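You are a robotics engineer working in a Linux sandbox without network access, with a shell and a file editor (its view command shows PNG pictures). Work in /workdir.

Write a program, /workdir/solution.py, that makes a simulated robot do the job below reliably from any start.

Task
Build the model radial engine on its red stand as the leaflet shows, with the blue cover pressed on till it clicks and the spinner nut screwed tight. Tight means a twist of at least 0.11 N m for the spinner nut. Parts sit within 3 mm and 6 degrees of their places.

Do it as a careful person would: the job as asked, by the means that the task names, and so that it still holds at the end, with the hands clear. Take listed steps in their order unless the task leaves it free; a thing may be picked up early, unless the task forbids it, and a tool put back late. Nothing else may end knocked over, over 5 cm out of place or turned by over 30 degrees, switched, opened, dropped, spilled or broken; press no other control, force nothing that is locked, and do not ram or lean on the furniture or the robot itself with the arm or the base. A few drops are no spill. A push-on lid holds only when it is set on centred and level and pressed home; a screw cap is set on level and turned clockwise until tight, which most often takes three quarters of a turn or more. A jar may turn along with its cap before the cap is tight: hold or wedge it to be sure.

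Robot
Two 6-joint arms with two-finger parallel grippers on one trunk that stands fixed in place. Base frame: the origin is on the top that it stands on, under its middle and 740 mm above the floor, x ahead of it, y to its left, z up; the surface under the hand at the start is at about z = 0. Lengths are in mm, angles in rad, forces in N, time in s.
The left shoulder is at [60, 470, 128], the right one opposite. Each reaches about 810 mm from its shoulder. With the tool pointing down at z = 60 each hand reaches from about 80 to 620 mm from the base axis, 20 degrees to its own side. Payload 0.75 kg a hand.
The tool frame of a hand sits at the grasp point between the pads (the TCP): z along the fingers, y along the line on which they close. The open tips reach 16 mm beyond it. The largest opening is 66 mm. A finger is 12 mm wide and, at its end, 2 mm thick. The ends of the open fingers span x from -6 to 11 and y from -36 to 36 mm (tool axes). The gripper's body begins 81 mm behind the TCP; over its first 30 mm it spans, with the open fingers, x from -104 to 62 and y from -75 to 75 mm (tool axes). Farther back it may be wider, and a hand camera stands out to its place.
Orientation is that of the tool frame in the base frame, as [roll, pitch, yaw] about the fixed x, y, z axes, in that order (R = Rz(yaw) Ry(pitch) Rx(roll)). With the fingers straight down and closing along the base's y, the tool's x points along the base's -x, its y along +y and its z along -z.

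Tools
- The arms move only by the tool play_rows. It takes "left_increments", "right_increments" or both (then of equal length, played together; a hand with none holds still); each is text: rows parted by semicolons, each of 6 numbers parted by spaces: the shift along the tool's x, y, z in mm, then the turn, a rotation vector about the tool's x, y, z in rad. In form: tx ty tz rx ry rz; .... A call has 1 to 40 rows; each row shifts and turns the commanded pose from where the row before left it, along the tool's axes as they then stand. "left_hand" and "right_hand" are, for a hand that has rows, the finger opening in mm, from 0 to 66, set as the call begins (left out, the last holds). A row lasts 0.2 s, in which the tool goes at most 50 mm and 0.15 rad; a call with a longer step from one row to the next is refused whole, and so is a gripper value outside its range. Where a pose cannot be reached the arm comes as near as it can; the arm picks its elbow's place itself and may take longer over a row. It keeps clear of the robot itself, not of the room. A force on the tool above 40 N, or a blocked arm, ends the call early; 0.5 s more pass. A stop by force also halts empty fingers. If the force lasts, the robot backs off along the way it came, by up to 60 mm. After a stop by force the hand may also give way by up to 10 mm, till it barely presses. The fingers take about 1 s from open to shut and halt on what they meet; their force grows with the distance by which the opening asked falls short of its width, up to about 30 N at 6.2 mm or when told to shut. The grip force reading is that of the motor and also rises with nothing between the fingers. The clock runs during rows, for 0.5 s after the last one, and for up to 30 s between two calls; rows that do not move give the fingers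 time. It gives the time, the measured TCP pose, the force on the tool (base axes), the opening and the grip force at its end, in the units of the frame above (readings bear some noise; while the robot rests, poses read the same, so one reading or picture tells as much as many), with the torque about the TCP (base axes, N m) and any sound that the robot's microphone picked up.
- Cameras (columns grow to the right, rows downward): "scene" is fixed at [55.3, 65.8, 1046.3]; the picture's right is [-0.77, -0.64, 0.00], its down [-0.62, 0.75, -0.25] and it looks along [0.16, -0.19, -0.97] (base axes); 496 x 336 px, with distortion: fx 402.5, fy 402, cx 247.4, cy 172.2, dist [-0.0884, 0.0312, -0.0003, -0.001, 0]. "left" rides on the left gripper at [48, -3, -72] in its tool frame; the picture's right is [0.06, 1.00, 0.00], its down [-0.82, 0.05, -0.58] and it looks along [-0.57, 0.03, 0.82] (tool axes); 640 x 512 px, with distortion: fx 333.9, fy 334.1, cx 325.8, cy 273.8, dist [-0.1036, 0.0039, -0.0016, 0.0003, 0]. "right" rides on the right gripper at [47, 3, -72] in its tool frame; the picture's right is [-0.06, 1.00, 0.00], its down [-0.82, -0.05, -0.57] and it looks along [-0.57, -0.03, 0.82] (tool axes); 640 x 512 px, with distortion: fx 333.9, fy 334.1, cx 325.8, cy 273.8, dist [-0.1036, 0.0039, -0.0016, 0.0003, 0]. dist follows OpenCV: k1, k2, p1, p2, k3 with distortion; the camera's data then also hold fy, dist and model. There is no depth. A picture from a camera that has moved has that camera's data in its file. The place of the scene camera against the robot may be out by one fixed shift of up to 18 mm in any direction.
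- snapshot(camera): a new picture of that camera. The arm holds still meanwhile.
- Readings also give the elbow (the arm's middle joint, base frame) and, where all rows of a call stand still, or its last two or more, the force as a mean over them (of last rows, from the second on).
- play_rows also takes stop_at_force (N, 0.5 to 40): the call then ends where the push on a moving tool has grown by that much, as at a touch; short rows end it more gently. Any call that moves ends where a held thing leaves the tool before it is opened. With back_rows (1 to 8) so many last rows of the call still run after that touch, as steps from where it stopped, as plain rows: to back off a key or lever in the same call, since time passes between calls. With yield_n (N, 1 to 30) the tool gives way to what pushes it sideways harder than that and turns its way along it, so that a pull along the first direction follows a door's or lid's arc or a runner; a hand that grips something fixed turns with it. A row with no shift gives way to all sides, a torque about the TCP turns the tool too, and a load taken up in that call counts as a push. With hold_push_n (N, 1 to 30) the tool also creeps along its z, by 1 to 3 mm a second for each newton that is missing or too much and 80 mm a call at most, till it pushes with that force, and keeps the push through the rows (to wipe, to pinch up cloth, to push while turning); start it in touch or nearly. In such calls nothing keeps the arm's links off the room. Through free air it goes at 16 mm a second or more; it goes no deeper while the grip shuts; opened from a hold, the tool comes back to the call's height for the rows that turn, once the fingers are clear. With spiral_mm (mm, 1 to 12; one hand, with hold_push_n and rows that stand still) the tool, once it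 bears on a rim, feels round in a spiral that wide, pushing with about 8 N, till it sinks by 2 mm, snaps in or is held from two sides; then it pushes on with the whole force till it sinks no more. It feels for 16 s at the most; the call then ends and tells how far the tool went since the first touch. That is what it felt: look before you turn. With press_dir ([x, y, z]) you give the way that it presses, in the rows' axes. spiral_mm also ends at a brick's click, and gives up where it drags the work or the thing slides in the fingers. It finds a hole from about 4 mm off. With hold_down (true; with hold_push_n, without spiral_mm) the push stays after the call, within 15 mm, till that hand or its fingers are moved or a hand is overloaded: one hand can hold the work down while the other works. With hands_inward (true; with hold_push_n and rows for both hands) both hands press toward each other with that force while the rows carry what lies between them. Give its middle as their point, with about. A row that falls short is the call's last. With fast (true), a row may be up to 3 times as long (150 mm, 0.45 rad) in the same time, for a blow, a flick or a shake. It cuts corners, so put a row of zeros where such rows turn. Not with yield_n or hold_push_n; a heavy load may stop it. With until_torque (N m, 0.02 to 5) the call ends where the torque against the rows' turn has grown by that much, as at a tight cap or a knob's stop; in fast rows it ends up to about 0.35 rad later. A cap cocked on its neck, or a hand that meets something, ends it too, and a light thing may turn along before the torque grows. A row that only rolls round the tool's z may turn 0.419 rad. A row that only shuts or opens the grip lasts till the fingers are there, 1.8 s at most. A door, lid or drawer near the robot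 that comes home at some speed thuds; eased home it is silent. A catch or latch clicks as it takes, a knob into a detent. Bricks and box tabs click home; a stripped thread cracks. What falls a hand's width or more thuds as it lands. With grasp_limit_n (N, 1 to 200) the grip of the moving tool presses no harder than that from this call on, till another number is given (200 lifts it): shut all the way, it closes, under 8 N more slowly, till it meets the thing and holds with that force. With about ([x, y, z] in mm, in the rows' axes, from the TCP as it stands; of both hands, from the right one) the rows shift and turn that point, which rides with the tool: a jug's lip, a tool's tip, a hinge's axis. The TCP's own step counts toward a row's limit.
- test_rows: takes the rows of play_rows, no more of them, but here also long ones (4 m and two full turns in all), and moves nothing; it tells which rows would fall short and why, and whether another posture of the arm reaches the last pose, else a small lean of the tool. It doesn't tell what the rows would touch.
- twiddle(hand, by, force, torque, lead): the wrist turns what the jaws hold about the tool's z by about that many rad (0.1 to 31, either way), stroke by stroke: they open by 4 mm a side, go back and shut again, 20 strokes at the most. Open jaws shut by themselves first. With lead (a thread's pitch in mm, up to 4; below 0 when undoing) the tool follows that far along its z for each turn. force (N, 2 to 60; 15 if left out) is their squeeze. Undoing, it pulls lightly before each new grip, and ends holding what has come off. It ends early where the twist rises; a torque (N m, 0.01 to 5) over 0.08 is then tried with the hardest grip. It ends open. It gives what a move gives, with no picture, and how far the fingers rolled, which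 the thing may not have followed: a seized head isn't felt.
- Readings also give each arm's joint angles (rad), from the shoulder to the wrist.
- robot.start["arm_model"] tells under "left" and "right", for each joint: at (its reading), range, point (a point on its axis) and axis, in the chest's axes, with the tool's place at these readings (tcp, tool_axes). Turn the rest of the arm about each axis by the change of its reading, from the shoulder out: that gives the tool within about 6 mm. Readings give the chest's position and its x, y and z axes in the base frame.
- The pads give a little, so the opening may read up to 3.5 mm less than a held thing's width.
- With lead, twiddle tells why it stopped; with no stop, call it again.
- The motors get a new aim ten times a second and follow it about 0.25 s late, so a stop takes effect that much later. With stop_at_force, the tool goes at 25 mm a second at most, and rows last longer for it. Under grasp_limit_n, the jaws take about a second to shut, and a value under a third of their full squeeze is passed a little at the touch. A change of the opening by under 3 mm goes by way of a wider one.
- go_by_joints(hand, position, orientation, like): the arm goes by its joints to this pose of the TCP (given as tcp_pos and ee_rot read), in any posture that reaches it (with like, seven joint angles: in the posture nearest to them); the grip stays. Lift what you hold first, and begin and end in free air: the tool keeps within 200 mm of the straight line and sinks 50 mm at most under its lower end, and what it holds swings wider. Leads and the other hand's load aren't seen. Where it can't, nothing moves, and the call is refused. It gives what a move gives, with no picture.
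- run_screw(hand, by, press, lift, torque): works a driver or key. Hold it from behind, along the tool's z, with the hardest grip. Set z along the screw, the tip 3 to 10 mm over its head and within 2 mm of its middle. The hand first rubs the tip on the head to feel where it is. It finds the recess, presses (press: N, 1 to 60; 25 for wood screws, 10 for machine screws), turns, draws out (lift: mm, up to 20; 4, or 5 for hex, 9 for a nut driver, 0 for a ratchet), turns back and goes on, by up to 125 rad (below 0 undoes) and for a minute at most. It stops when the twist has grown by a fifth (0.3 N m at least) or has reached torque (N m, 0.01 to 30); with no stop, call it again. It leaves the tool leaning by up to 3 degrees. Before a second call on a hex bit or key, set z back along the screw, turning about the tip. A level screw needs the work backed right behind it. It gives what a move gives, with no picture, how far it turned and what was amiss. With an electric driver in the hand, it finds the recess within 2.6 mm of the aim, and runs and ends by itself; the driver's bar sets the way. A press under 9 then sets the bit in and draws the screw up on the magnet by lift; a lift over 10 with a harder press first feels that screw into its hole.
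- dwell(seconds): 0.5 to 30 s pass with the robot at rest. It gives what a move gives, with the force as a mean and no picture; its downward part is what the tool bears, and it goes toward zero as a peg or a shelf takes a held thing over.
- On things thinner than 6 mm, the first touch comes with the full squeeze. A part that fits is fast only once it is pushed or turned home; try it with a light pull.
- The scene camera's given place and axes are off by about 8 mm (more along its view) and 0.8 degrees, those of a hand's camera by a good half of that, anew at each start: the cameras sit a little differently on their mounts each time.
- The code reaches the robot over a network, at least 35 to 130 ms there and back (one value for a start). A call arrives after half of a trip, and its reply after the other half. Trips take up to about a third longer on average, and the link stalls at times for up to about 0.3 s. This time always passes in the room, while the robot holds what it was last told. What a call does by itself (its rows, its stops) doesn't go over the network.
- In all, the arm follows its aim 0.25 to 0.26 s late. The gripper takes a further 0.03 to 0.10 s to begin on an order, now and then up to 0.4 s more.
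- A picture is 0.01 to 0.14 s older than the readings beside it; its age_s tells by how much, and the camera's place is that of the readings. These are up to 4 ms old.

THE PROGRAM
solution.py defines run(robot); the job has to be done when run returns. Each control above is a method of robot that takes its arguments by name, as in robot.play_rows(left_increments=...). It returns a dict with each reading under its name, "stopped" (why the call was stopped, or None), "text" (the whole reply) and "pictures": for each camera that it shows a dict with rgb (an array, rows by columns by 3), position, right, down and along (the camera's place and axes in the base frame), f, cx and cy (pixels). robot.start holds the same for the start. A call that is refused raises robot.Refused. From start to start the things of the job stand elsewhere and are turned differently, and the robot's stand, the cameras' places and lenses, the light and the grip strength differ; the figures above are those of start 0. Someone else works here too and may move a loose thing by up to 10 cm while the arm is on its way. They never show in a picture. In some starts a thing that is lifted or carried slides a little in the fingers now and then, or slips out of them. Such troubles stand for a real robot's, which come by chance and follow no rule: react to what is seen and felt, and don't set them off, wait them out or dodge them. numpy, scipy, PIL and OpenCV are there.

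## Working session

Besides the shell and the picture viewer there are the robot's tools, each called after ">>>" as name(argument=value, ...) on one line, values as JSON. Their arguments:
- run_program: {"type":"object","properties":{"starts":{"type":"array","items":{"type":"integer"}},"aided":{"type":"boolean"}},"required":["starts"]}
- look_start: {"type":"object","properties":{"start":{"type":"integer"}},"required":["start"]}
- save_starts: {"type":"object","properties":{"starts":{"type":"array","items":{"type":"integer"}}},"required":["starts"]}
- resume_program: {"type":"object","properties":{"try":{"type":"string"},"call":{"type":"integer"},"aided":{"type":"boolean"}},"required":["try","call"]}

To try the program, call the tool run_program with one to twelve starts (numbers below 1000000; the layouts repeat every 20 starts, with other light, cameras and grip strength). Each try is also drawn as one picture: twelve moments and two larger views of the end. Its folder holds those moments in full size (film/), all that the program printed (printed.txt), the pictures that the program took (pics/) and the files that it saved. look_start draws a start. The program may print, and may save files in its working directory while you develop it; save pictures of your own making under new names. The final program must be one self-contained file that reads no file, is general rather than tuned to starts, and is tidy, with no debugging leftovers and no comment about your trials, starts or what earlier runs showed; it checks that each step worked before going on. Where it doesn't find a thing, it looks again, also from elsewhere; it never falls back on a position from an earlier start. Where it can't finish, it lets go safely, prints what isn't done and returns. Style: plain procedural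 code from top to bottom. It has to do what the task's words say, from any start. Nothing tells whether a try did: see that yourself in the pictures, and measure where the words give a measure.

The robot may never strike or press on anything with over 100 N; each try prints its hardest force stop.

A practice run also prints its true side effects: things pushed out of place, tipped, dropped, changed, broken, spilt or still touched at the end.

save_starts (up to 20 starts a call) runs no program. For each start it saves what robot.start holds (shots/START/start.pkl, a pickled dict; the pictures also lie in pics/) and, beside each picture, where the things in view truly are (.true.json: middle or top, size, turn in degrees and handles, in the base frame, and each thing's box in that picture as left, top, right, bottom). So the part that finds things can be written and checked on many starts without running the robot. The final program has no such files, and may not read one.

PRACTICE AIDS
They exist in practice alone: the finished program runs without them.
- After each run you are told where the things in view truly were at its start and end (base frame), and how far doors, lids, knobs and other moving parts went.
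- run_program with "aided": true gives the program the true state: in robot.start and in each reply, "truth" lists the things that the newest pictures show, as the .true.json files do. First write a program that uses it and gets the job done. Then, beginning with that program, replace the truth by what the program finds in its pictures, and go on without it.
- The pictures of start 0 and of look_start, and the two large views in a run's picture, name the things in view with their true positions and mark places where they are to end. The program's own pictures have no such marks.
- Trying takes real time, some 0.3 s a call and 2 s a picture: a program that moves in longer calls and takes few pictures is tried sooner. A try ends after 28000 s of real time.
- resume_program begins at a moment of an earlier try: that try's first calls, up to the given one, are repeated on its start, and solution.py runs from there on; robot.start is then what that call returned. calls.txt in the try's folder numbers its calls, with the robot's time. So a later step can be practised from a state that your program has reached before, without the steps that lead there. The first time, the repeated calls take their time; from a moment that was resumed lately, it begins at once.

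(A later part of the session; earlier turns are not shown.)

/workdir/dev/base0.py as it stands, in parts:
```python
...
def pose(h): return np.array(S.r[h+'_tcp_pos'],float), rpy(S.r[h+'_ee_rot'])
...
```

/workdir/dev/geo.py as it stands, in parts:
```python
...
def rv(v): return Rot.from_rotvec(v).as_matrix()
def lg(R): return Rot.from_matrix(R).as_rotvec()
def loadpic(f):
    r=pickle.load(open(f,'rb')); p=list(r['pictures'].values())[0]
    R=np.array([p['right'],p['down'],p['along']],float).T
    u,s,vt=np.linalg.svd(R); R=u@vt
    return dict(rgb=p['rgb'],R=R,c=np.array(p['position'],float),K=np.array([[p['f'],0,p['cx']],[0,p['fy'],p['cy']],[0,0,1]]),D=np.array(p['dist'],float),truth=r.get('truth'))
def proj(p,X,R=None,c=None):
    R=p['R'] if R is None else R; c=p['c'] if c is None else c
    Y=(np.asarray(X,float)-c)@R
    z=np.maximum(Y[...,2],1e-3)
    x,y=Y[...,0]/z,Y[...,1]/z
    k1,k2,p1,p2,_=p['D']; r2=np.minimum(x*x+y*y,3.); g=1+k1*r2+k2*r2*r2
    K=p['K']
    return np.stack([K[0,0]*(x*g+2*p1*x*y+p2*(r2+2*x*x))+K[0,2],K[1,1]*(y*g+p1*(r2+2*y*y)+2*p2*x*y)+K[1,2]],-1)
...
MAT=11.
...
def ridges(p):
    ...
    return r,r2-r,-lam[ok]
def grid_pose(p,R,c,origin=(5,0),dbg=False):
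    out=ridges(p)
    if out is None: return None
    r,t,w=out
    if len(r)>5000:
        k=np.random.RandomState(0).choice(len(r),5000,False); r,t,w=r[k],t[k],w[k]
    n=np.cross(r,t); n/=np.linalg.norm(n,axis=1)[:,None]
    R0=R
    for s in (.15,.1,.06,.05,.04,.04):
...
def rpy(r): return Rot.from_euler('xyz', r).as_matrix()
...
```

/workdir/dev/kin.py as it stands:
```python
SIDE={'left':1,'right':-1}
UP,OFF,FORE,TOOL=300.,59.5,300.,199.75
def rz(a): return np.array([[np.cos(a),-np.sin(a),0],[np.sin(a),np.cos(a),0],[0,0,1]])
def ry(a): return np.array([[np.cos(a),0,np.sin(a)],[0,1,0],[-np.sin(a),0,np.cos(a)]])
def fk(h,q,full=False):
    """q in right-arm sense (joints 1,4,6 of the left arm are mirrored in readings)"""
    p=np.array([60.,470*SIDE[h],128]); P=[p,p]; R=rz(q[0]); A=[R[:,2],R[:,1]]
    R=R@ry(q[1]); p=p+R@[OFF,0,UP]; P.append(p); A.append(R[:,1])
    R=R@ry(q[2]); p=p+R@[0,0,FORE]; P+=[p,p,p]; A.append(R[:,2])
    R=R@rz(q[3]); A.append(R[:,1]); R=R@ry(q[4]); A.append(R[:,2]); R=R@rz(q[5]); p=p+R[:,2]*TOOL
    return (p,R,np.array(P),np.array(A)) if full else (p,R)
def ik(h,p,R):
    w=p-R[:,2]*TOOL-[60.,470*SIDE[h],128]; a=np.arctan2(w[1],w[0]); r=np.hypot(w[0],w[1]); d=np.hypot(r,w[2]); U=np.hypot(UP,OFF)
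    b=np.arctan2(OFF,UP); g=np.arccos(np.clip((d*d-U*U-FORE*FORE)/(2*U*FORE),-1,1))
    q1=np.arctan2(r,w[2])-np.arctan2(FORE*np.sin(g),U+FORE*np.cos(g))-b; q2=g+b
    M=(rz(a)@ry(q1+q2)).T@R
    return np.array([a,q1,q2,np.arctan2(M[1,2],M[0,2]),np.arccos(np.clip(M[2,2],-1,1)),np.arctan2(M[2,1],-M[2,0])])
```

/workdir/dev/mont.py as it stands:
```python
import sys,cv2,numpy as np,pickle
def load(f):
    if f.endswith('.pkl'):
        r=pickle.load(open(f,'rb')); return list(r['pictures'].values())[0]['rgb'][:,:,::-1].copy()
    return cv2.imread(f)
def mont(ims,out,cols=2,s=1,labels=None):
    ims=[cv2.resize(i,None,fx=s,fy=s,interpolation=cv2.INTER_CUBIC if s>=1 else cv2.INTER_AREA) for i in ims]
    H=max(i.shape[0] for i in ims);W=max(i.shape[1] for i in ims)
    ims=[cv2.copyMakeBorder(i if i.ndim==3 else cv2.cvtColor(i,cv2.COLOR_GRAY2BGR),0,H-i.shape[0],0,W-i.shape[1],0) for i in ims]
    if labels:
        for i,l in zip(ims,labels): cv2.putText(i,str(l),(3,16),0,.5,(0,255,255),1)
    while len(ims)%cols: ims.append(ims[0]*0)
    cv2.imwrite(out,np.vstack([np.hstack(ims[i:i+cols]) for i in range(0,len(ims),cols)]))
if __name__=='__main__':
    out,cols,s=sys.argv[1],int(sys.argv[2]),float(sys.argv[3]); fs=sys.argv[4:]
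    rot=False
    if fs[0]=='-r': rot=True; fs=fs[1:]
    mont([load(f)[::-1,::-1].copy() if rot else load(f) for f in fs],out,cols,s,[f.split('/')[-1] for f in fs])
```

```bash
cd /workdir/dev; python3 - <<'EOF'
import pickle,numpy as np
from geo import *
exec(open('kin.py').read())
np.set_printoptions(precision=1,suppress=True,linewidth=170)
L=pickle.load(open('../runs/004_start16/log.pkl','rb'))
for r in L[1:7]: print(r['left_tcp_pos'],r['left_ee_rot'],r['left_joint angles'])
D=pickle.load(open('../runs/005_start12/fric.pkl','rb'))
for k in (1,):
    E=[d for d in D if d['tag']=='stair%d'%k]; q0=E[-1]['qc']; p0,R0=fk('left',q0)
    for i,d in enumerate(E):
        p,R=fk('left',d['q']); pc,Rc=fk('left',d['qc'])
        print((d['qc']-q0)[:2]*1000,(d['q']-d['qc'])*1000,p-p0,p-pc,np.round(d['t'],1))
EOF
```

```text
[251.4, 326.3, 249.7] [-3.136, 0.001, 3.14] [0.642, -0.394, 0.0, 1.894, 0.003, 1.641, 0.641]
[251.3, 326.4, 249.5] [-3.136, 0.0, 3.14] [0.642, -0.394, 0.0, 1.894, 0.003, 1.641, 0.641]
[251.1, 326.7, 249.4] [-3.138, 0.0, 3.14] [0.641, -0.396, 0.0, 1.894, 0.003, 1.641, 0.639]
[251.0, 326.8, 249.3] [-3.138, 0.0, 3.14] [0.641, -0.396, 0.0, 1.895, 0.003, 1.641, 0.639]
[251.0, 326.8, 249.4] [-3.138, 0.0, 3.14] [0.641, -0.396, 0.0, 1.895, 0.003, 1.641, 0.639]
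[250.9, 326.9, 249.3] [-3.138, 0.0, 3.14] [0.641, -0.396, 0.0, 1.895, 0.003, 1.641, 0.639]
[ 3. -4.] [ -0.4  -1.   30.6  -1.1 -20.4  -2.6] [ 0.9  1.9 -6.7] [ 0.  -0.6 -7.9] 38.1
[ 6. -8.] [ -1.2   5.7  21.1  -2.2 -13.   -5. ] [ 1.2  4.1 -6.3] [-0.5 -0.9 -8.7] 38.8
[  9. -12.] [-1.4 13.2  5.9 -1.5 -0.8 -3.8] [ 1.8  6.9 -4.6] [-0.7 -0.7 -8.3] 39.6
[ 12. -16.] [-1.  15.   7.  -4.4 -5.9 -4.1] [ 3.   8.5 -4.8] [-0.3 -1.6 -9.7] 40.4
[ 15. -20.] [-1.  19.4 -6.5 -4.1  6.8 -4.8] [ 3.3 11.6 -1.9] [-0.8 -1.  -8. ] 41.2
[ 18. -24.] [-1.  20.5  6.2 -0.4 -0.2 -5.6] [ 4.6 14.6 -4.6] [ -0.3  -0.6 -12. ] 42.0
[ 21. -28.] [  0.5  20.1  30.9  -3.2 -15.6  -4.7] [ 5.7 17.3 -9.9] [  0.1  -0.4 -18.5] 42.8
[ 24. -32.] [-0.3 28.4  7.5 -2.5 -0.2 -2.6] [ 6.2 19.5 -6.4] [ -0.2  -0.7 -16.3] 43.6
[ 21. -28.] [ 3.2 24.6 14.2  1.5  0.9  1.8] [ 6.6 19.5 -7.3] [  1.    1.8 -15.9] 44.4
[ 18. -24.] [  4.6  14.9  30.3  -1.1 -12.6   0.6] [ 6.3 16.9 -8.2] [  1.4   1.7 -15.6] 45.1
[ 15. -20.] [ 3.3 19.   7.7  1.3  1.1 -0.4] [ 5.4 14.1 -5.4] [  1.3   1.5 -11.5] 45.9
[ 12. -16.] [ 3.2  9.4 23.9  3.8 -5.3  0.5] [ 4.3 12.6 -6. ] [  1.    2.5 -10.9] 46.8
[  9. -12.] [ 1.   5.5 24.7  3.1 -7.7  0.3] [ 2.7  9.1 -5.6] [ 0.2  1.5 -9.3] 47.6
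[ 6. -8.] [  1.5  28.1 -29.3   4.8  21.2   1.9] [ 3.   5.9 -3.9] [ 1.3  0.9 -6.3] 48.4
[ 3. -4.] [  2.9  24.7 -23.    2.9  18.1   1.4] [ 2.3  3.8 -5.1] [ 1.4  1.3 -6.3] 49.1
[0. 0.] [ 2.8 20.4 -9.   2.   8.1  1.8] [ 1.5  1.  -8. ] [ 1.5  1.  -8. ] 50.1
[-3.  4.] [  2.   24.3 -20.    4.9  17.2   1.7] [ 0.4 -1.1 -8.2] [ 1.3  1.4 -7. ] 51.1
[-6.  8.] [ 3.4 16.9 -7.1  4.3  9.3  3.9] [-0.1 -3.1 -9.1] [ 1.7  1.9 -6.7] 52.1
[-9. 12.] [  3.3  18.1 -11.7   2.4  10.4   4.3] [-1.1 -6.1 -9.8] [ 1.6  1.4 -6.2] 52.9
[-12.  16.] [  3.1  29.9 -36.6   5.   24.7   2.7] [ -1.6  -8.6 -10.4] [ 2.   1.4 -5.5] 53.6
[-15.  20.] [ 3.4 13.4  2.1  2.7  1.3  0.1] [ -2.8 -11.1 -13.6] [ 1.8  1.5 -7.5] 54.4
[-18.  24.] [  1.9  26.2 -27.3   5.6  18.9   0.3] [ -3.9 -13.9 -13.5] [ 1.6  1.2 -6.2] 55.3
[-21.  28.] [  2.1  25.8 -14.7   4.1  13.4   0. ] [ -5.2 -16.2 -17.9] [ 1.3  1.3 -9.4] 56.1
[-24.  32.] [  0.9  19.9 -11.5   6.4  14.2  -0.8] [ -6.8 -18.3 -16.8] [ 0.7  1.7 -7.1] 56.8
[-21.  28.] [-1.2 23.3 -8.2  0.8  5.8 -3.6] [ -6.6 -18.2 -18.5] [ -0.1  -0.7 -10. ] 57.6
[-18.  24.] [-0.8 22.9 -1.8 -2.8 -3.3 -6.1] [ -5.3 -16.8 -19. ] [  0.2  -1.7 -11.7] 58.5
[-15.  20.] [ -0.1  23.1  11.9  -5.5 -10.   -0.3] [ -4.6 -14.2 -21.6] [ -0.   -1.6 -15.5] 59.3
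[-12.  16.] [-0.6 28.7  4.1 -4.7  1.7 -1. ] [ -4.5 -10.8 -20.9] [ -0.9  -0.8 -16. ] 60.0
[-9. 12.] [-1.4 35.1 -8.9 -3.1  9.7 -2.4] [ -3.6  -8.5 -19.4] [ -0.9  -1.  -15.8] 60.8
[-6.  8.] [-0.1 30.9 18.9 -6.8 -7.8 -2.5] [ -2.6  -6.  -23.6] [ -0.8  -1.  -21.2] 61.7
[-3.  4.] [ -2.3  32.5  34.1   3.  -16.5  -3.2] [ -1.3  -3.  -27.3] [ -0.4  -0.5 -26.1] 62.5
[0. 0.] [ -0.8  28.5  40.3  -2.5 -24.5  -3.5] [ -0.1  -1.2 -25.9] [ -0.1  -1.2 -25.9] 63.3
[0. 0.] [  0.1  29.4  36.8  -2.6 -20.8  -4.5] [  0.1  -0.7 -25.3] [  0.1  -0.7 -25.3] 66.9
```

```bash
cd /workdir/dev; cat >> geo.py <<'EOF'
def mkpic(p):
    R=np.array([p['right'],p['down'],p['along']],float).T
    u,s,vt=np.linalg.svd(R); R=u@vt
    return dict(rgb=p['rgb'],R=R,c=np.array(p['position'],float),K=np.array([[p['f'],0,p['cx']],[0,p['fy'],p['cy']],[0,0,1]]),D=np.array(p['dist'],float))
EOF
cat > fitkin.py <<'EOF'
import pickle,os
from geo import *
from scipy.optimize import least_squares
exec(open('kin.py').read())
def torques(h,q):
    p,R,P,A=fk(h,q,True)
    pts=[(1,(P[1]+P[2])/2+0,.8),(2,P[2]+(P[3]-P[2])*.55,.85),(5,P[3]+R[:,2]*80,.9)]
    t=np.zeros(6)
    for j,x,m in pts:
        for i in range(j+1): t[i]+=np.cross((x-P[i])/1000,[0,0,-9.81*m])@A[i]
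    return t
for s in (3,12):
    fn=f'kin{s}.pkl'
    if not os.path.exists(fn):
        K=pickle.load(open(f'../runs/005_start{s}/kin.pkl','rb'))
        for k in K:
            p=mkpic(k.pop('pic')); k['R']=p['R'];k['c']=p['c']; k['g']=grid_pose(p,p['R'],p['c'])
        pickle.dump(K,open(fn,'wb'))
    K=pickle.load(open(fn,'rb'))
    for h in('left','right'):
        E=[k for k in K if k['h']==h and k['g'] and k['g']['frac']>.7 and k['g']['sd'][:3].max()<.3]
        M=[(k['pose'][1].T@(k['c']-k['pose'][0]),k['pose'][1].T@k['R']) for k in E]
        mc=np.mean([m[0] for m in M],0); mR=Rot.from_matrix([m[1] for m in M]).mean().as_matrix()
        print(s,h,len(E),mc,np.std([m[0] for m in M],0))
        T=[torques(h,k['q']) for k in E]
        for name,use in (('offs',[1,0,0,0]),('+flex',[1,1,0,0]),('+dir',[1,1,1,0]),('+tq',[1,1,0,1])):
            def res(x,wxy):
                o=[]
                for k,t in zip(E,T):
                    dq=x[:6]+use[1]*x[12:18]*t+use[2]*x[18:24]*np.sign(k['qc']-k['qprev'])+use[3]*x[18:24]*np.tanh(t/.05)
                    p,R=fk(h,k['q']+dq); c=p+R@(mc+x[6:9]); Rc=R@rv(x[9:12])@mR
                    d=k['g']['c']-c; d[:2]=((d[:2]+5)%10-5)*wxy
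                    o.append(np.r_[d,lg(k['g']['R']@Rc.T)*200])
                return np.r_[np.ravel(o),x[:6]/.05*.3,x[6:9]/4*.3,x[9:12]/.008*.3,x[12:18]/.03*.3,x[18:]/.01*.3]
            x=least_squares(res,np.zeros(24),args=(0,),loss='soft_l1').x
            x=least_squares(res,x,args=(1,),loss='soft_l1').x
            r=res(x,1)[:6*len(E)].reshape(-1,6)
            print(' ',name,'rms',r[:,:3].std(0),np.degrees(r[:,3:].std(0)/200),'off',np.degrees(x[:6]),'mount',x[6:9],np.degrees(x[9:12]))
            if use[1]: print('       flex',x[12:18]*1000,'bl',x[18:]*1000)
EOF
python3 fitkin.py
```

```text
3 left 26 [ 47.17  -3.03 -70.07] [0.59 0.89 0.32]
  offs rms [0.49 0.56 0.62] [0.12 0.1  0.1 ] off [-0.44 -0.2   0.53  0.54 -1.1   2.77] mount [ 4.81 -1.22 -8.01] [0.09 0.07 0.08]
  +flex rms [0.49 0.58 0.56] [0.11 0.1  0.1 ] off [-0.44 -0.33  0.27  0.54 -1.15  2.77] mount [ 4.8  -1.23 -8.07] [0.08 0.07 0.08]
       flex [ 0.    0.28  1.32 -6.02 -5.04  0.  ] bl [0. 0. 0. 0. 0. 0.]
  +dir rms [0.46 0.47 0.53] [0.11 0.1  0.09] off [-0.46 -0.37 -0.13  0.54 -1.08  2.76] mount [ 4.76 -1.27 -7.77] [0.09 0.07 0.08]
       flex [-0.    0.38  3.06 -4.2  -3.29  0.  ] bl [ 0.82 -0.26  0.76  0.3   0.11  0.94]
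  +tq rms [0.49 0.58 0.56] [0.11 0.1  0.1 ] off [-0.44 -0.31  0.22  0.54 -1.15  2.77] mount [ 4.81 -1.23 -8.08] [0.08 0.08 0.08]
       flex [-0.    0.27  1.53 -7.39  4.67 -0.  ] bl [ 0.   -0.22  0.15  0.17 -1.43  0.  ]
3 right 26 [ 47.1    3.11 -71.63] [0.95 1.2  0.31]
  offs rms [2.19 2.1  1.72] [0.09 0.09 0.11] off [ 1.78 -0.02 -0.41 -5.31 -0.91  1.28] mount [ -7.4  -11.81   5.79] [0.04 0.25 0.13]
  +flex rms [2.44 1.42 1.17] [0.11 0.1  0.09] off [ 1.22 -1.05 -0.69 -5.34 -1.21  0.78] mount [-6.27 -7.23  5.5 ] [0.05 0.23 0.08]
       flex [ 0.    1.1   5.36 -7.69 -1.09  0.  ] bl [0. 0. 0. 0. 0. 0.]
  +dir rms [1.17 0.55 0.47] [0.13 0.11 0.1 ] off [ 0.91 -0.41  0.41 -5.34 -1.42  0.59] mount [-1.8   2.8   3.07] [ 0.07  0.24 -0.02]
       flex [ 0.    0.82 -0.77 -2.64 19.07  0.  ] bl [ 0.59 -0.29  0.63  0.27  0.43  0.33]
  +tq rms [1.26 0.5  0.49] [0.13 0.11 0.1 ] off [ 0.91 -0.38  0.58 -5.34 -1.44  0.59] mount [-1.88  2.78  2.95] [ 0.07  0.24 -0.02]
       flex [ 0.    0.74 -1.64 -8.85 19.88 -0.  ] bl [-0.   -0.27  0.4   0.51 -0.07  0.  ]
12 left 26 [ 47.33  -2.5  -70.05] [0.63 0.44 0.26]
  offs rms [1.37 0.48 0.87] [0.07 0.12 0.07] off [ 2.02 -1.06  1.16 -5.47 -0.7  -1.96] mount [ 1.14  2.1  -3.37] [ 0.31 -0.03 -0.07]
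  +flex rms [1.42 0.55 0.48] [0.09 0.11 0.07] off [ 2.01 -1.55  0.97 -5.47 -0.65 -1.96] mount [ 1.1   2.03 -2.99] [ 0.31 -0.03 -0.07]
       flex [-0.    1.04  0.84 -1.79 -2.69  0.  ] bl [0. 0. 0. 0. 0. 0.]
  +dir rms [1.2  0.48 0.48] [0.08 0.12 0.09] off [ 1.99 -1.53  0.72 -5.47 -0.58 -1.97] mount [ 1.02  1.95 -2.64] [ 0.31 -0.03 -0.07]
       flex [ 0.    1.11  1.82 -2.84 -1.73  0.  ] bl [ 1.46 -1.06  0.18 -0.25 -0.36  0.52]
  +tq rms [1.42 0.55 0.48] [0.09 0.11 0.07] off [ 2.01 -1.49  0.9  -5.47 -0.65 -1.96] mount [ 1.11  2.03 -2.99] [ 0.31 -0.03 -0.07]
       flex [ 0.    1.04  0.96 -4.13  1.98 -0.  ] bl [-0.   -1.03  0.63  0.36 -0.7   0.  ]
12 right 26 [ 48.09   3.15 -71.46] [1.02 0.9  0.28]
  offs rms [0.43 0.45 0.71] [0.08 0.09 0.08] off [ 1.19  0.88 -0.81 -3.44  0.83  0.03] mount [-5.13 -5.94 -3.8 ] [ 0.05 -0.64  0.06]
  +flex rms [2.33 1.77 0.52] [0.07 0.07 0.08] off [ 0.92 -0.44  0.04 -3.48  0.72 -0.26] mount [ -6.51 -10.66  -2.03] [ 0.05 -0.65  0.08]
       flex [ 0.    0.66  1.64 -6.59  3.95  0.  ] bl [0. 0. 0. 0. 0. 0.]
  +dir rms [0.45 0.42 0.42] [0.07 0.1  0.07] off [ 1.2   1.16 -0.55 -3.47  0.74  0.05] mount [-5.12 -5.97 -4.31] [ 0.04 -0.65  0.06]
       flex [ 0.   -0.75 -0.8  -6.86 -6.74 -0.  ] bl [0.09 0.81 0.81 0.3  0.08 0.59]
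  +tq rms [2.32 1.77 0.52] [0.07 0.07 0.09] off [ 0.92 -0.43  0.08 -3.49  0.72 -0.26] mount [ -6.51 -10.65  -2.04] [ 0.05 -0.65  0.08]
       flex [ 0.    0.66  1.45 -9.19 -9.08 -0.  ] bl [-0.   -0.3   0.06  0.36  1.49  0.  ]
```

```bash
cd /workdir
cd dev; cat > cal4.py <<'EOF'
import glob
from geo import *
from scipy.optimize import least_squares
exec(open('kin.py').read())
st=pickle.load(open('../shots/16/start.pkl','rb'))
out={}
for h,pat in(('right',['case','part','leaf3','leaf4']),('left',['cyl'])):
    p=mkpic(st[h]); P,R=np.array(st[h+'_tcp_pos']),rpy(st[h+'_ee_rot']); mc=R.T@(p['c']-P); mR=R.T@p['R']
    E=[]
    for f in sorted(sum([glob.glob('../runs/004_start16/%s*.pkl'%x) for x in pat],[])):
        p=loadpic(f); p['name']=f.split('/')[-1][:-4]; Rt=p['R']@mR.T; p['q']=ik(h,p['c']-Rt@mc,Rt); p['g']=grid_pose(p,p['R'],p['c']); E.append(p)
    def pred(x,k):
        p,R=fk(h,k['q']+x[:6]); return R@rv(x[9:12])@mR,p+R@(mc+x[6:9])
    def res(x,wxy):
        o=[]
        for k in E:
            if k['g']['frac']<.68: continue
            Rc,c=pred(x,k); d=k['g']['c']-c; d[:2]=((d[:2]+5)%10-5)*wxy
            o.append(np.r_[d,lg(k['g']['R']@Rc.T)*200])
        return np.r_[np.ravel(o),x[:6]/.05*.3,x[6:9]/4*.3,x[9:12]/.008*.3]
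    x0=least_squares(res,np.zeros(12),args=(0,),loss='soft_l1').x
    rs=np.random.RandomState(0)
    sol=sorted([least_squares(res,x0+np.r_[np.array([1,0,0,0,0,1])*rs.randn()*.02,rs.randn(2)*4,0,0,0,0],args=(1,),loss='soft_l1') for i in range(25)],key=lambda s:s.cost)
    x=sol[0].x; print(h,[round(s.cost,1) for s in sol[:8]],np.degrees(x[:6]),x[6:9],np.degrees(x[9:]))
    for k in E:
        Rc,c=pred(x,k); g=grid_pose(k,Rc,c); print(k['name'],g['c']-c,np.degrees(lg(g['R']@Rc.T)),round(g['frac'],2))
        k['R'],k['c']=g['R'],g['c']; k['mount']=(mc+x[6:9],rv(x[9:12])@mR); out[k['name']]=k
pickle.dump(out,open('pics4.pkl','wb'))
EOF
python3 cal4.py
cat > zoom.py <<'EOF'
from geo import *
def zoom(p,X,half,s,lines=(),gamma=1,R=None,c=None,flip=True,ticks=False):
    """crop round the projection of X, enlarge by s, overlay 3d polylines"""
    u,v=proj(p,X,R,c); u0,v0=int(u-half),int(v-half)
    M=np.array([[s,0,-u0*s+(s-1)/2],[0,s,-v0*s+(s-1)/2]],float)
    im=cv2.warpAffine(p['rgb'][:,:,::-1],M,(int(2*half*s),int(2*half*s)),flags=cv2.INTER_CUBIC)
    im=(255*(im/255.)**gamma).astype('u1')
    for L in lines:
        col=(0,255,255)
        if isinstance(L,tuple): L,col=L
        uv=proj(p,np.array(L,float),R,c)@M[:,:2].T+M[:,2]
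        cv2.polylines(im,[np.int32(np.clip(uv,-1e5,1e5)*16)],False,col,1,cv2.LINE_AA,4)
    return im[::-1,::-1].copy() if flip else im
def circ(c,r,z,n=64):
    a=np.linspace(0,2*np.pi,n+1); return np.c_[c[0]+r*np.cos(a),c[1]+r*np.sin(a),np.full(n+1,z)]
EOF
python3 - <<'EOF'
from zoom import *
from mont import mont
P=pickle.load(open('pics4.pkl','rb')); C=np.array([373,-50,0.])
L=[circ(C,70,11),circ(C,70,23),circ(C,31,62),circ(C,3,134),circ(C,5,105)]
mont([zoom(P[k],C+[0,0,60],175,2.3,L,.7) for k in('case0','case3','case5','case6')],'../v/a.png',2)
EOF
```

```text
Traceback (most recent call last):
  File "/workdir/dev/cal4.py", line 8, in <module>
    p=mkpic(st[h]); P,R=np.array(st[h+'_tcp_pos']),rpy(st[h+'_ee_rot']); mc=R.T@(p['c']-P); mR=R.T@p['R']
            ~~^^^
KeyError: 'right'
Traceback (most recent call last):
  File "<stdin>", line 3, in <module>
FileNotFoundError: [Errno 2] No such file or directory: 'pics4.pkl'
```

View /workdir/v/a.png

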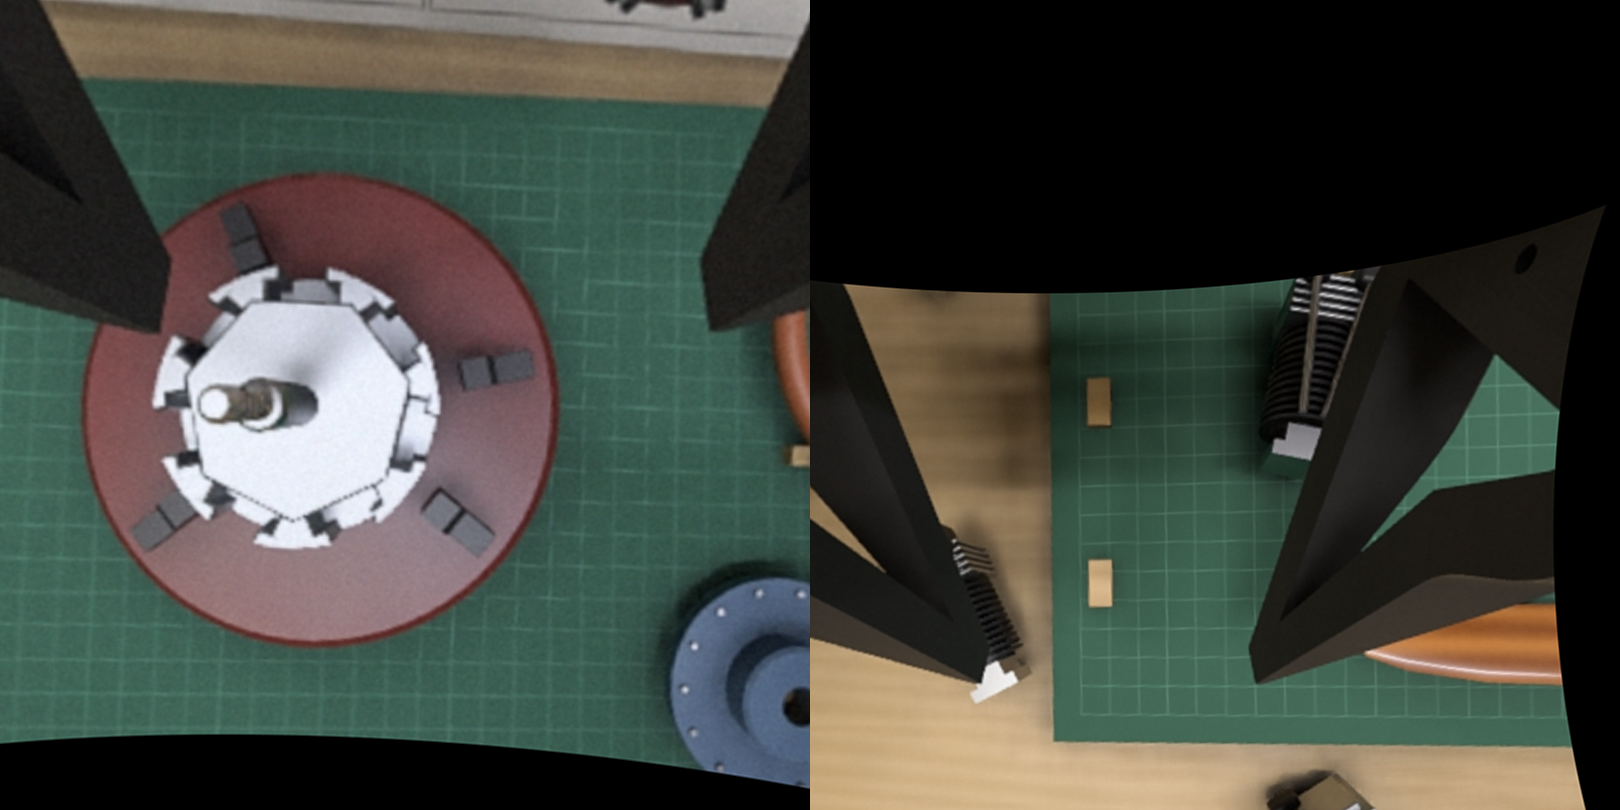

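```bash
cd /workdir/dev; sed -i "s/p=mkpic(st\[h\])/p=mkpic(st['pictures'][h])/" cal4.py; python3 cal4.py && python3 - <<'EOF'
from zoom import *
from mont import mont
P=pickle.load(open('pics4.pkl','rb')); C=np.array([373,-50,0.])
L=[circ(C,70,11),circ(C,70,23),circ(C,31,62),circ(C,3,134),circ(C,5,105)]
mont([zoom(P[k],C+[0,0,60],175,2.,L,.7) for k in('case0','case3','case5','case6')],'../v/a.png',2)
EOF
```

```text
right [np.float64(16.1), np.float64(16.1), np.float64(16.1), np.float64(16.1), np.float64(24.4), np.float64(25.8), np.float64(25.8), np.float64(33.0)] [ 2.11  0.49 -0.8  -4.9  -0.11 -1.39] [-3.84 -4.72  7.51] [0.11 0.25 0.01]
case0 [-8.31  0.3   0.71] [ 0.06  0.05 -0.34] 0.97
case1 [-8.06  0.28  1.03] [-0.   -0.01 -0.05] 0.91
case2 [1.55 0.55 0.69] [-0.01  0.12 -0.09] 0.91
case3 [-8.65  1.01  0.58] [-0.01  0.19 -0.02] 0.93
case4 [ 0.29  0.15 -0.2 ] [-0.01 -0.01  0.09] 0.84
case5 [-0.66  0.34 -0.23] [-0.08  0.03 -0.05] 0.83
case6 [0.87 0.54 0.03] [ 0.01  0.24 -0.2 ] 0.82
leaf3 [-10.32  -0.68  -0.04] [-0.22 -0.55 -0.01] 0.7
leaf4 [-9.65 -0.76  0.06] [-0.22 -0.44 -0.05] 0.74
part0 [-0.33  0.05 -0.02] [ 0.03  0.01 -0.07] 0.83
part1 [-0.43 -0.02 -0.11] [-0.03  0.06  0.06] 0.82
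part2 [-1.82  0.7  -0.43] [-0.16  0.1   0.07] 0.79
part3 [-1.84  0.04 -0.84] [-0.09  0.01  0.11] 0.77
part4 [-0.9   0.58 -0.35] [ 0.01  0.   -0.02] 0.83
part5 [-0.2   0.32  0.01] [0.08 0.1  0.12] 0.79
part6 [-0.61  0.73  0.06] [0.11 0.13 0.1 ] 0.77
part7 [-1.75  2.01 -2.03] [ 0.39 -0.6  -0.36] 0.65
left [np.float64(4.4), np.float64(4.4), np.float64(4.4), np.float64(14.9), np.float64(14.9), np.float64(18.5), np.float64(18.5), np.float64(18.5)] [-0.79 -0.36  0.47  1.58  1.57 -2.1 ] [ 0.93 -1.11 -4.33] [-0.15 -0.25 -0.04]
cyl0 [-0.93  0.61  0.55] [-0.04 -0.1   0.03] 0.93
cyl1 [-0.75 -0.09  0.36] [ 0.05  0.01 -0.08] 0.88
cyl2 [ -6.13 -12.98  -0.25] [-2.58  1.64 -1.45] 0.54
cyl3 [-0.5  -0.2   0.04] [ 0.01 -0.18 -0.01] 0.87
cyl4 [ 0.04 -0.03 -0.02] [-0.01  0.04  0.01] 0.87
cyl5 [ 0.4  -0.15  0.47] [-0.05  0.18  0.06] 0.97
cyl6 [-0.33  9.49 -0.16] [-0.08 -0.07 -0.03] 0.93
cyl7 [ 0.09  0.77 -1.25] [0.32 0.19 0.22] 0.97
cyl8 [ 0.45 -0.67  0.02] [ 0.   -0.08 -0.02] 0.91
```

```bash
cd /workdir/dev; python3 - <<'EOF'
s=open('geo.py').read()
a=s.index('def grid_pose'); b=s.index('def rpy')
new='''def grid_lock(r,ax,R,c,origin,span):
    idx=np.arange(len(r)); D=r@R.T; h0=c[2]-MAT; c0=c
    G=D[:,:2]/-D[:,2:]
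    mid=np.median(G,0); dist=np.linalg.norm(G-mid,axis=1)*h0
    mid=G[np.argmin(dist)]; dist=np.linalg.norm(G-mid,axis=1)*h0
    rad=max(np.percentile(dist,20),25); wt=np.exp(-(dist/rad)**2)
    hs=h0+np.arange(-span,span+.1,1.); hs=hs[hs>.6*h0]
    Z=[np.exp(2j*np.pi/10*hs[:,None]*G[ax==a,a][None])@wt[ax==a] for a in(0,1)]
    k=np.argmax(np.abs(Z[0])+np.abs(Z[1]))
    c=np.array([origin[a]-np.angle(Z[a][k])*10/2/np.pi for a in (0,1)]+[hs[k]+MAT])
    c1,R1=c,R
    for grow,s in((.8,2),(.8,1.5),(1,1.5),(1.2,1.5),(1.5,1.5),(2,1.2),(2.5,1.2),(3.5,1),(5,.8),(9,.6),(9,.5),(9,.4)):
        D=r@R.T; lam=(MAT-c[2])/np.minimum(D[:,2],-.05); V=D*lam[:,None]; X=c+V
        e=(X[idx,ax]-np.array(origin)[ax]+5)%10-5
        A=np.eye(3)[ax]; A[:,2]=-V[idx,ax]/V[:,2]
        J=np.c_[A,np.cross(V,A)]
        mm=np.linalg.norm(A,axis=1)*lam/150
        W=np.exp(-(dist/rad/grow)**2)/(1+(e/s/np.maximum(mm,.8))**2)**2/mm**2
        P=np.diag([.01,.01,.01,1e4,1e4,1e4])/grow**2
        H=(J.T*W)@J+P
        d=-np.linalg.solve(H,(J.T*W)@e+P@np.r_[c-c1,lg(R@R1.T)])
        c=c+d[:3]; R=rv(d[3:])@R
    c[:2]+=10*np.round((c0-c)[:2]/10)
    good=np.abs(e)<np.clip(.5*mm,.5,1.2)
    return dict(R=R,c=c,n=int(good.sum()),frac=good.mean(),sd=np.sqrt(np.diag(np.linalg.inv(H)))*.3)
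def grid_pose(p,R,c,origin=(5,0),sure=False):
    out=ridges(p)
    if out is None: return None
    r,t,w=out
    k=slice(None,None,len(r)//4000+1); r,t=r[k],t[k]
    n=np.cross(r,t); n/=np.linalg.norm(n,axis=1)[:,None]
    R0=R
    for s in ((0,) if sure else (.15,.1,.06,.05,.04,.04,0)):
        N=n@R.T; ax=(np.abs(N[:,1])<np.abs(N[:,0])).astype(int); E=np.eye(3)[ax]
        e=(N*E).sum(1)
        if s:
            J=np.cross(N,E); W=1/(1+(e/s)**2)**2
            R=rv(-np.linalg.solve((J.T*W)@J+np.eye(3)*.3,(J.T*W)@e+.3*lg(R@R0.T)))@R
    keep=(np.abs(e)<.17)&((r@R.T)[:,2]<-.3)
    r,ax=r[keep],1-ax[keep]
    if min((ax==0).sum(),(ax==1).sum())<60: return None
    best=None
    for w in [np.zeros(3)]+([] if sure else list(np.r_[np.eye(3),-np.eye(3)]*.03)):
        g=grid_lock(r,ax,rv(w)@R,c,origin,4 if sure else 30)
        if best is None or g['frac']>best['frac']: best=g
        if best['frac']>.8: break
    return best
'''
open('geo.py','w').write(s[:a]+new+s[b:])
EOF
sed -i "s/g=grid_pose(k,Rc,c); print(k\['name'\],/g=grid_pose(k,Rc,c,sure=True); print(k['name'],round(k['g']['frac'],2),/; s/round(s.cost,1)/int(s.cost)/" cal4.py
python3 cal4.py && python3 - <<'EOF'
from zoom import *
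from mont import mont
P=pickle.load(open('pics4.pkl','rb')); C=np.array([373,-50,0.])
L=[circ(C,70,11),circ(C,70,23),circ(C,31,62),circ(C,3,134),circ(C,5,105)]
mont([zoom(P[k],C+[0,0,60],175,2.,L,.7) for k in('case0','case3','case5','case6')],'../v/a.png',2)
EOF
```

```text
right [16, 16, 16, 16, 16, 24, 32, 33] [ 2.11  0.48 -0.79 -4.91 -0.12 -1.39] [-3.86 -4.73  7.5 ] [0.11 0.26 0.01]
case0 0.97 [1.73 0.32 0.72] [ 0.05  0.05 -0.33] 0.97
case1 0.9 [1.94 0.3  1.03] [-0.01 -0.02 -0.05] 0.9
case2 0.92 [1.59 0.58 0.71] [-0.02  0.13 -0.09] 0.92
case3 0.93 [1.32 1.02 0.6 ] [-0.02  0.19 -0.02] 0.93
case4 0.84 [ 0.28  0.14 -0.22] [-0.01 -0.02  0.09] 0.84
case5 0.83 [-0.66  0.36 -0.22] [-0.09  0.03 -0.06] 0.82
case6 0.81 [0.87 0.51 0.01] [ 0.02  0.25 -0.2 ] 0.82
leaf3 0.69 [-0.32 -0.71 -0.05] [-0.21 -0.55 -0.01] 0.68
leaf4 0.74 [ 0.3  -0.76  0.01] [-0.23 -0.47 -0.05] 0.74
part0 0.83 [-0.33  0.08 -0.02] [ 0.03  0.01 -0.06] 0.83
part1 0.81 [-0.4  -0.03 -0.09] [-0.02  0.07  0.06] 0.81
part2 0.79 [-1.82  0.69 -0.41] [-0.15  0.1   0.08] 0.79
part3 0.75 [-1.83  0.   -0.87] [-0.08  0.01  0.11] 0.75
part4 0.82 [-0.93  0.56 -0.35] [ 0.02 -0.01 -0.01] 0.83
part5 0.78 [-0.2   0.31 -0.  ] [0.08 0.09 0.12] 0.78
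part6 0.76 [-0.63  0.75  0.06] [0.11 0.12 0.1 ] 0.77
part7 0.62 [-1.79  1.99 -1.93] [ 0.4  -0.57 -0.36] 0.62
left [4, 4, 4, 4, 4, 19, 19, 19] [-0.79 -0.37  0.49  1.58  1.56 -2.1 ] [ 0.93 -1.18 -4.34] [-0.17 -0.25 -0.04]
cyl0 0.93 [-0.9   0.65  0.55] [-0.04 -0.09  0.04] 0.93
cyl1 0.87 [-0.72 -0.06  0.35] [ 0.04  0.01 -0.08] 0.88
cyl2 0.94 [-0.6  -0.09  0.02] [ 0.03 -0.13  0.01] 0.93
cyl3 0.86 [-0.36 -0.24  0.04] [ 0.02 -0.15 -0.03] 0.86
cyl4 0.86 [ 0.11 -0.12 -0.04] [0.01 0.06 0.01] 0.86
cyl5 0.97 [ 0.5  -0.13  0.47] [-0.06  0.2   0.07] 0.97
cyl6 0.92 [-0.23 -0.48 -0.13] [-0.09 -0.03 -0.03] 0.92
cyl7 0.96 [ 0.09  0.86 -1.3 ] [0.31 0.18 0.23] 0.96
cyl8 0.91 [ 0.52 -0.63  0.01] [-0.01 -0.06 -0.01] 0.91
```

View /workdir/v/a.png

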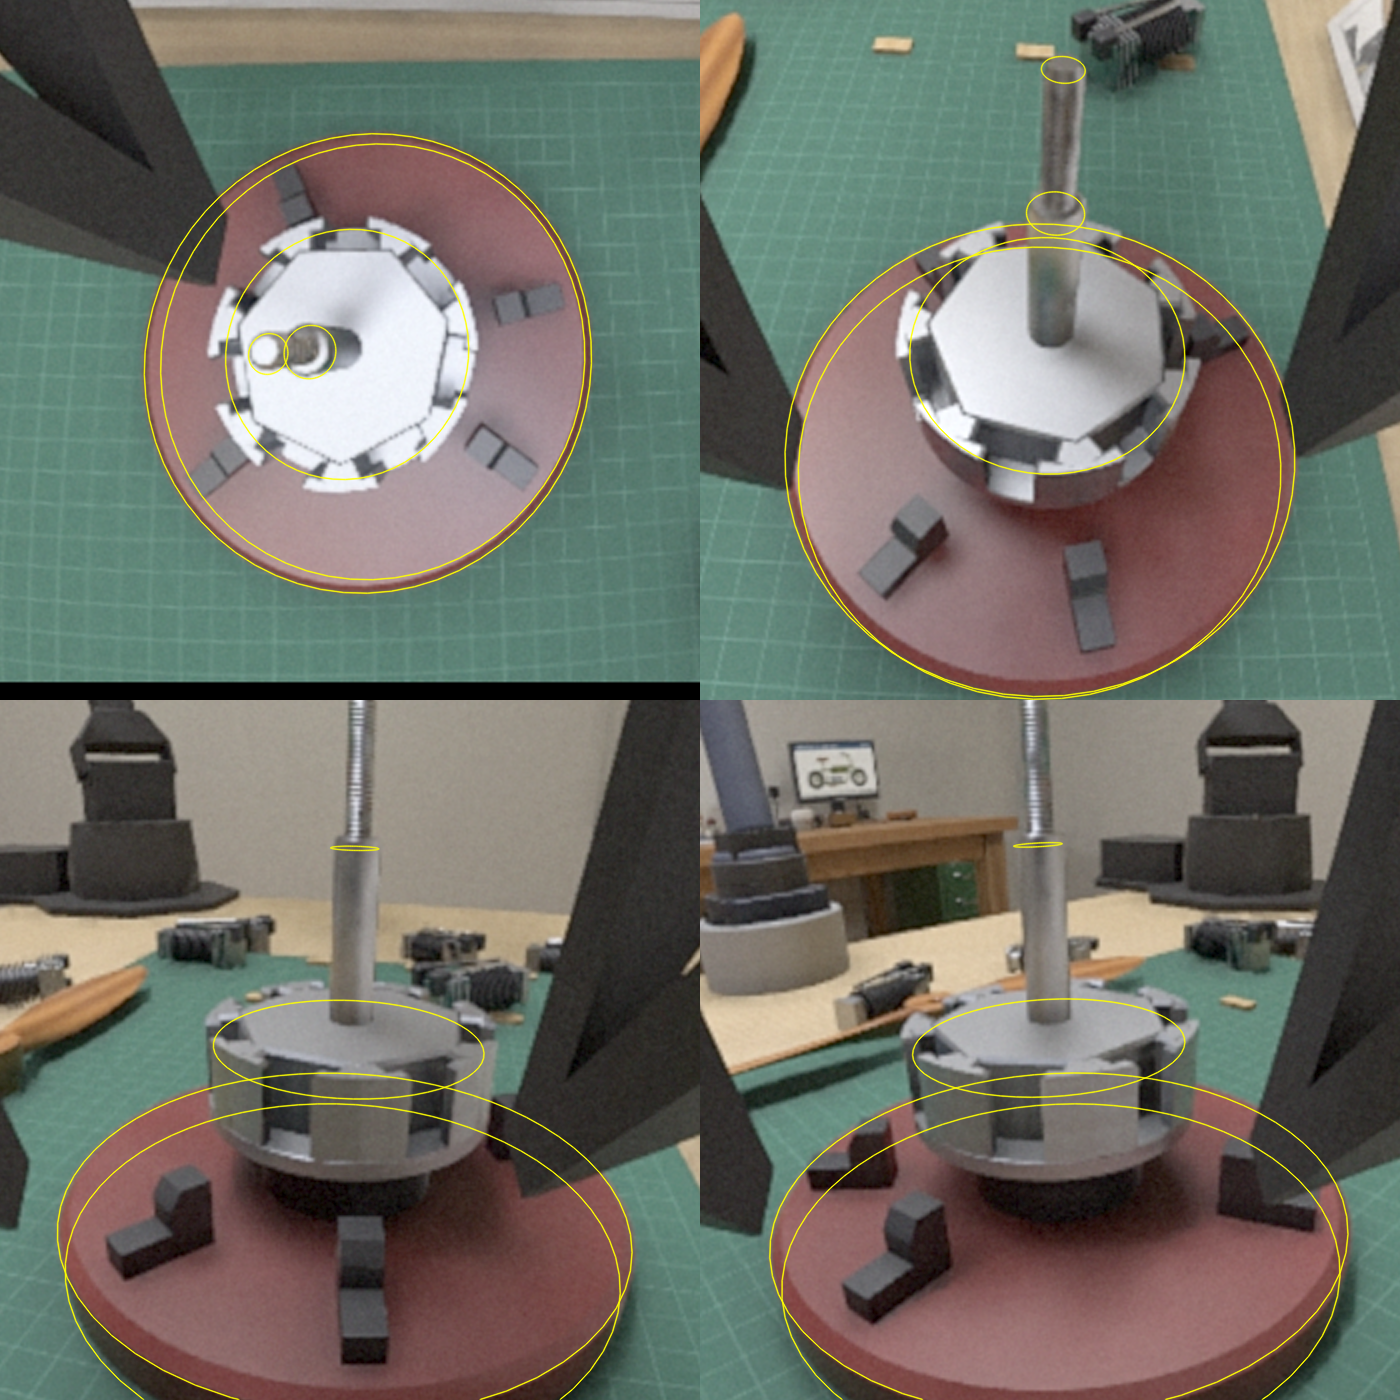

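```bash
cd /workdir/dev; cat >> zoom.py <<'EOF'
def plane(p,O,U,V,ur,vr,s,gamma=.7,step=5,R=None,c=None):
    """picture of the plane O+u*U+v*V; u to the right, v up, with ticks"""
    us=np.arange(ur[0],ur[1],1/s); vs=np.arange(vr[1],vr[0],-1/s)
    X=np.array(O,float)+us[None,:,None]*np.array(U,float)+vs[:,None,None]*np.array(V,float)
    uv=proj(p,X,R,c).astype('f4')
    im=cv2.remap(p['rgb'][:,:,::-1].copy(),uv[...,0],uv[...,1],cv2.INTER_CUBIC)
    im=(255*(im/255.)**gamma).astype('u1')
    if step:
      for u in range(int(np.ceil(ur[0]/step))*step,int(ur[1])+1,step):
        for v in range(int(np.ceil(vr[0]/step))*step,int(vr[1])+1,step):
            cv2.circle(im,(int(round((u-ur[0])*s)),int(round((vr[1]-v)*s))),1,(0,0,255),-1)
        cv2.putText(im,str(u),(int((u-ur[0])*s)-8,im.shape[0]-3),0,.35,(0,255,255),1)
      for v in range(int(np.ceil(vr[0]/step))*step,int(vr[1])+1,step): cv2.putText(im,str(v),(1,int((vr[1]-v)*s)+4),0,.35,(0,255,255),1)
    return im
EOF
python3 - <<'EOF'
from zoom import *
from mont import mont
P=pickle.load(open('pics4.pkl','rb')); C=np.array([373,-50,0.])
ims={}
for z in np.arange(62,70,.5):
    I=[cv2.cvtColor(plane(P[k],C+[0,0,z],[0,-1,0],[1,0,0],(-35,35),(-35,35),4,1,0),cv2.COLOR_BGR2GRAY).astype('f4') for k in('case0','case1','case2','case3')]
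    G=[np.hypot(cv2.Sobel(i,-1,1,0),cv2.Sobel(i,-1,0,1)).ravel()**.7 for i in I]
    print(z,np.corrcoef(G)[np.triu_indices(4,1)].mean().round(3),end='; ')
mont([plane(P[k],C+[0,0,66],[0,-1,0],[1,0,0],(-37,37),(-37,37),10) for k in('case0','case3')]+[plane(P['case5'],C,[np.cos(.17),np.sin(.17),0],[0,0,1],(-37,37),(64,138),10),plane(P['case5'],C+[7,-31,0],[np.cos(.224),np.sin(.224),0],[0,0,1],(-37,37),(15,89),10)],'../v/a.png',2)
EOF
```

```text
62.0 0.151; 62.5 0.166; 63.0 0.185; 63.5 0.209; 64.0 0.237; 64.5 0.271; 65.0 0.312; 65.5 0.364; 66.0 0.428; 66.5 0.5; 67.0 0.548; 67.5 0.527; 68.0 0.447; 68.5 0.364; 69.0 0.301; 69.5 0.254; 
```

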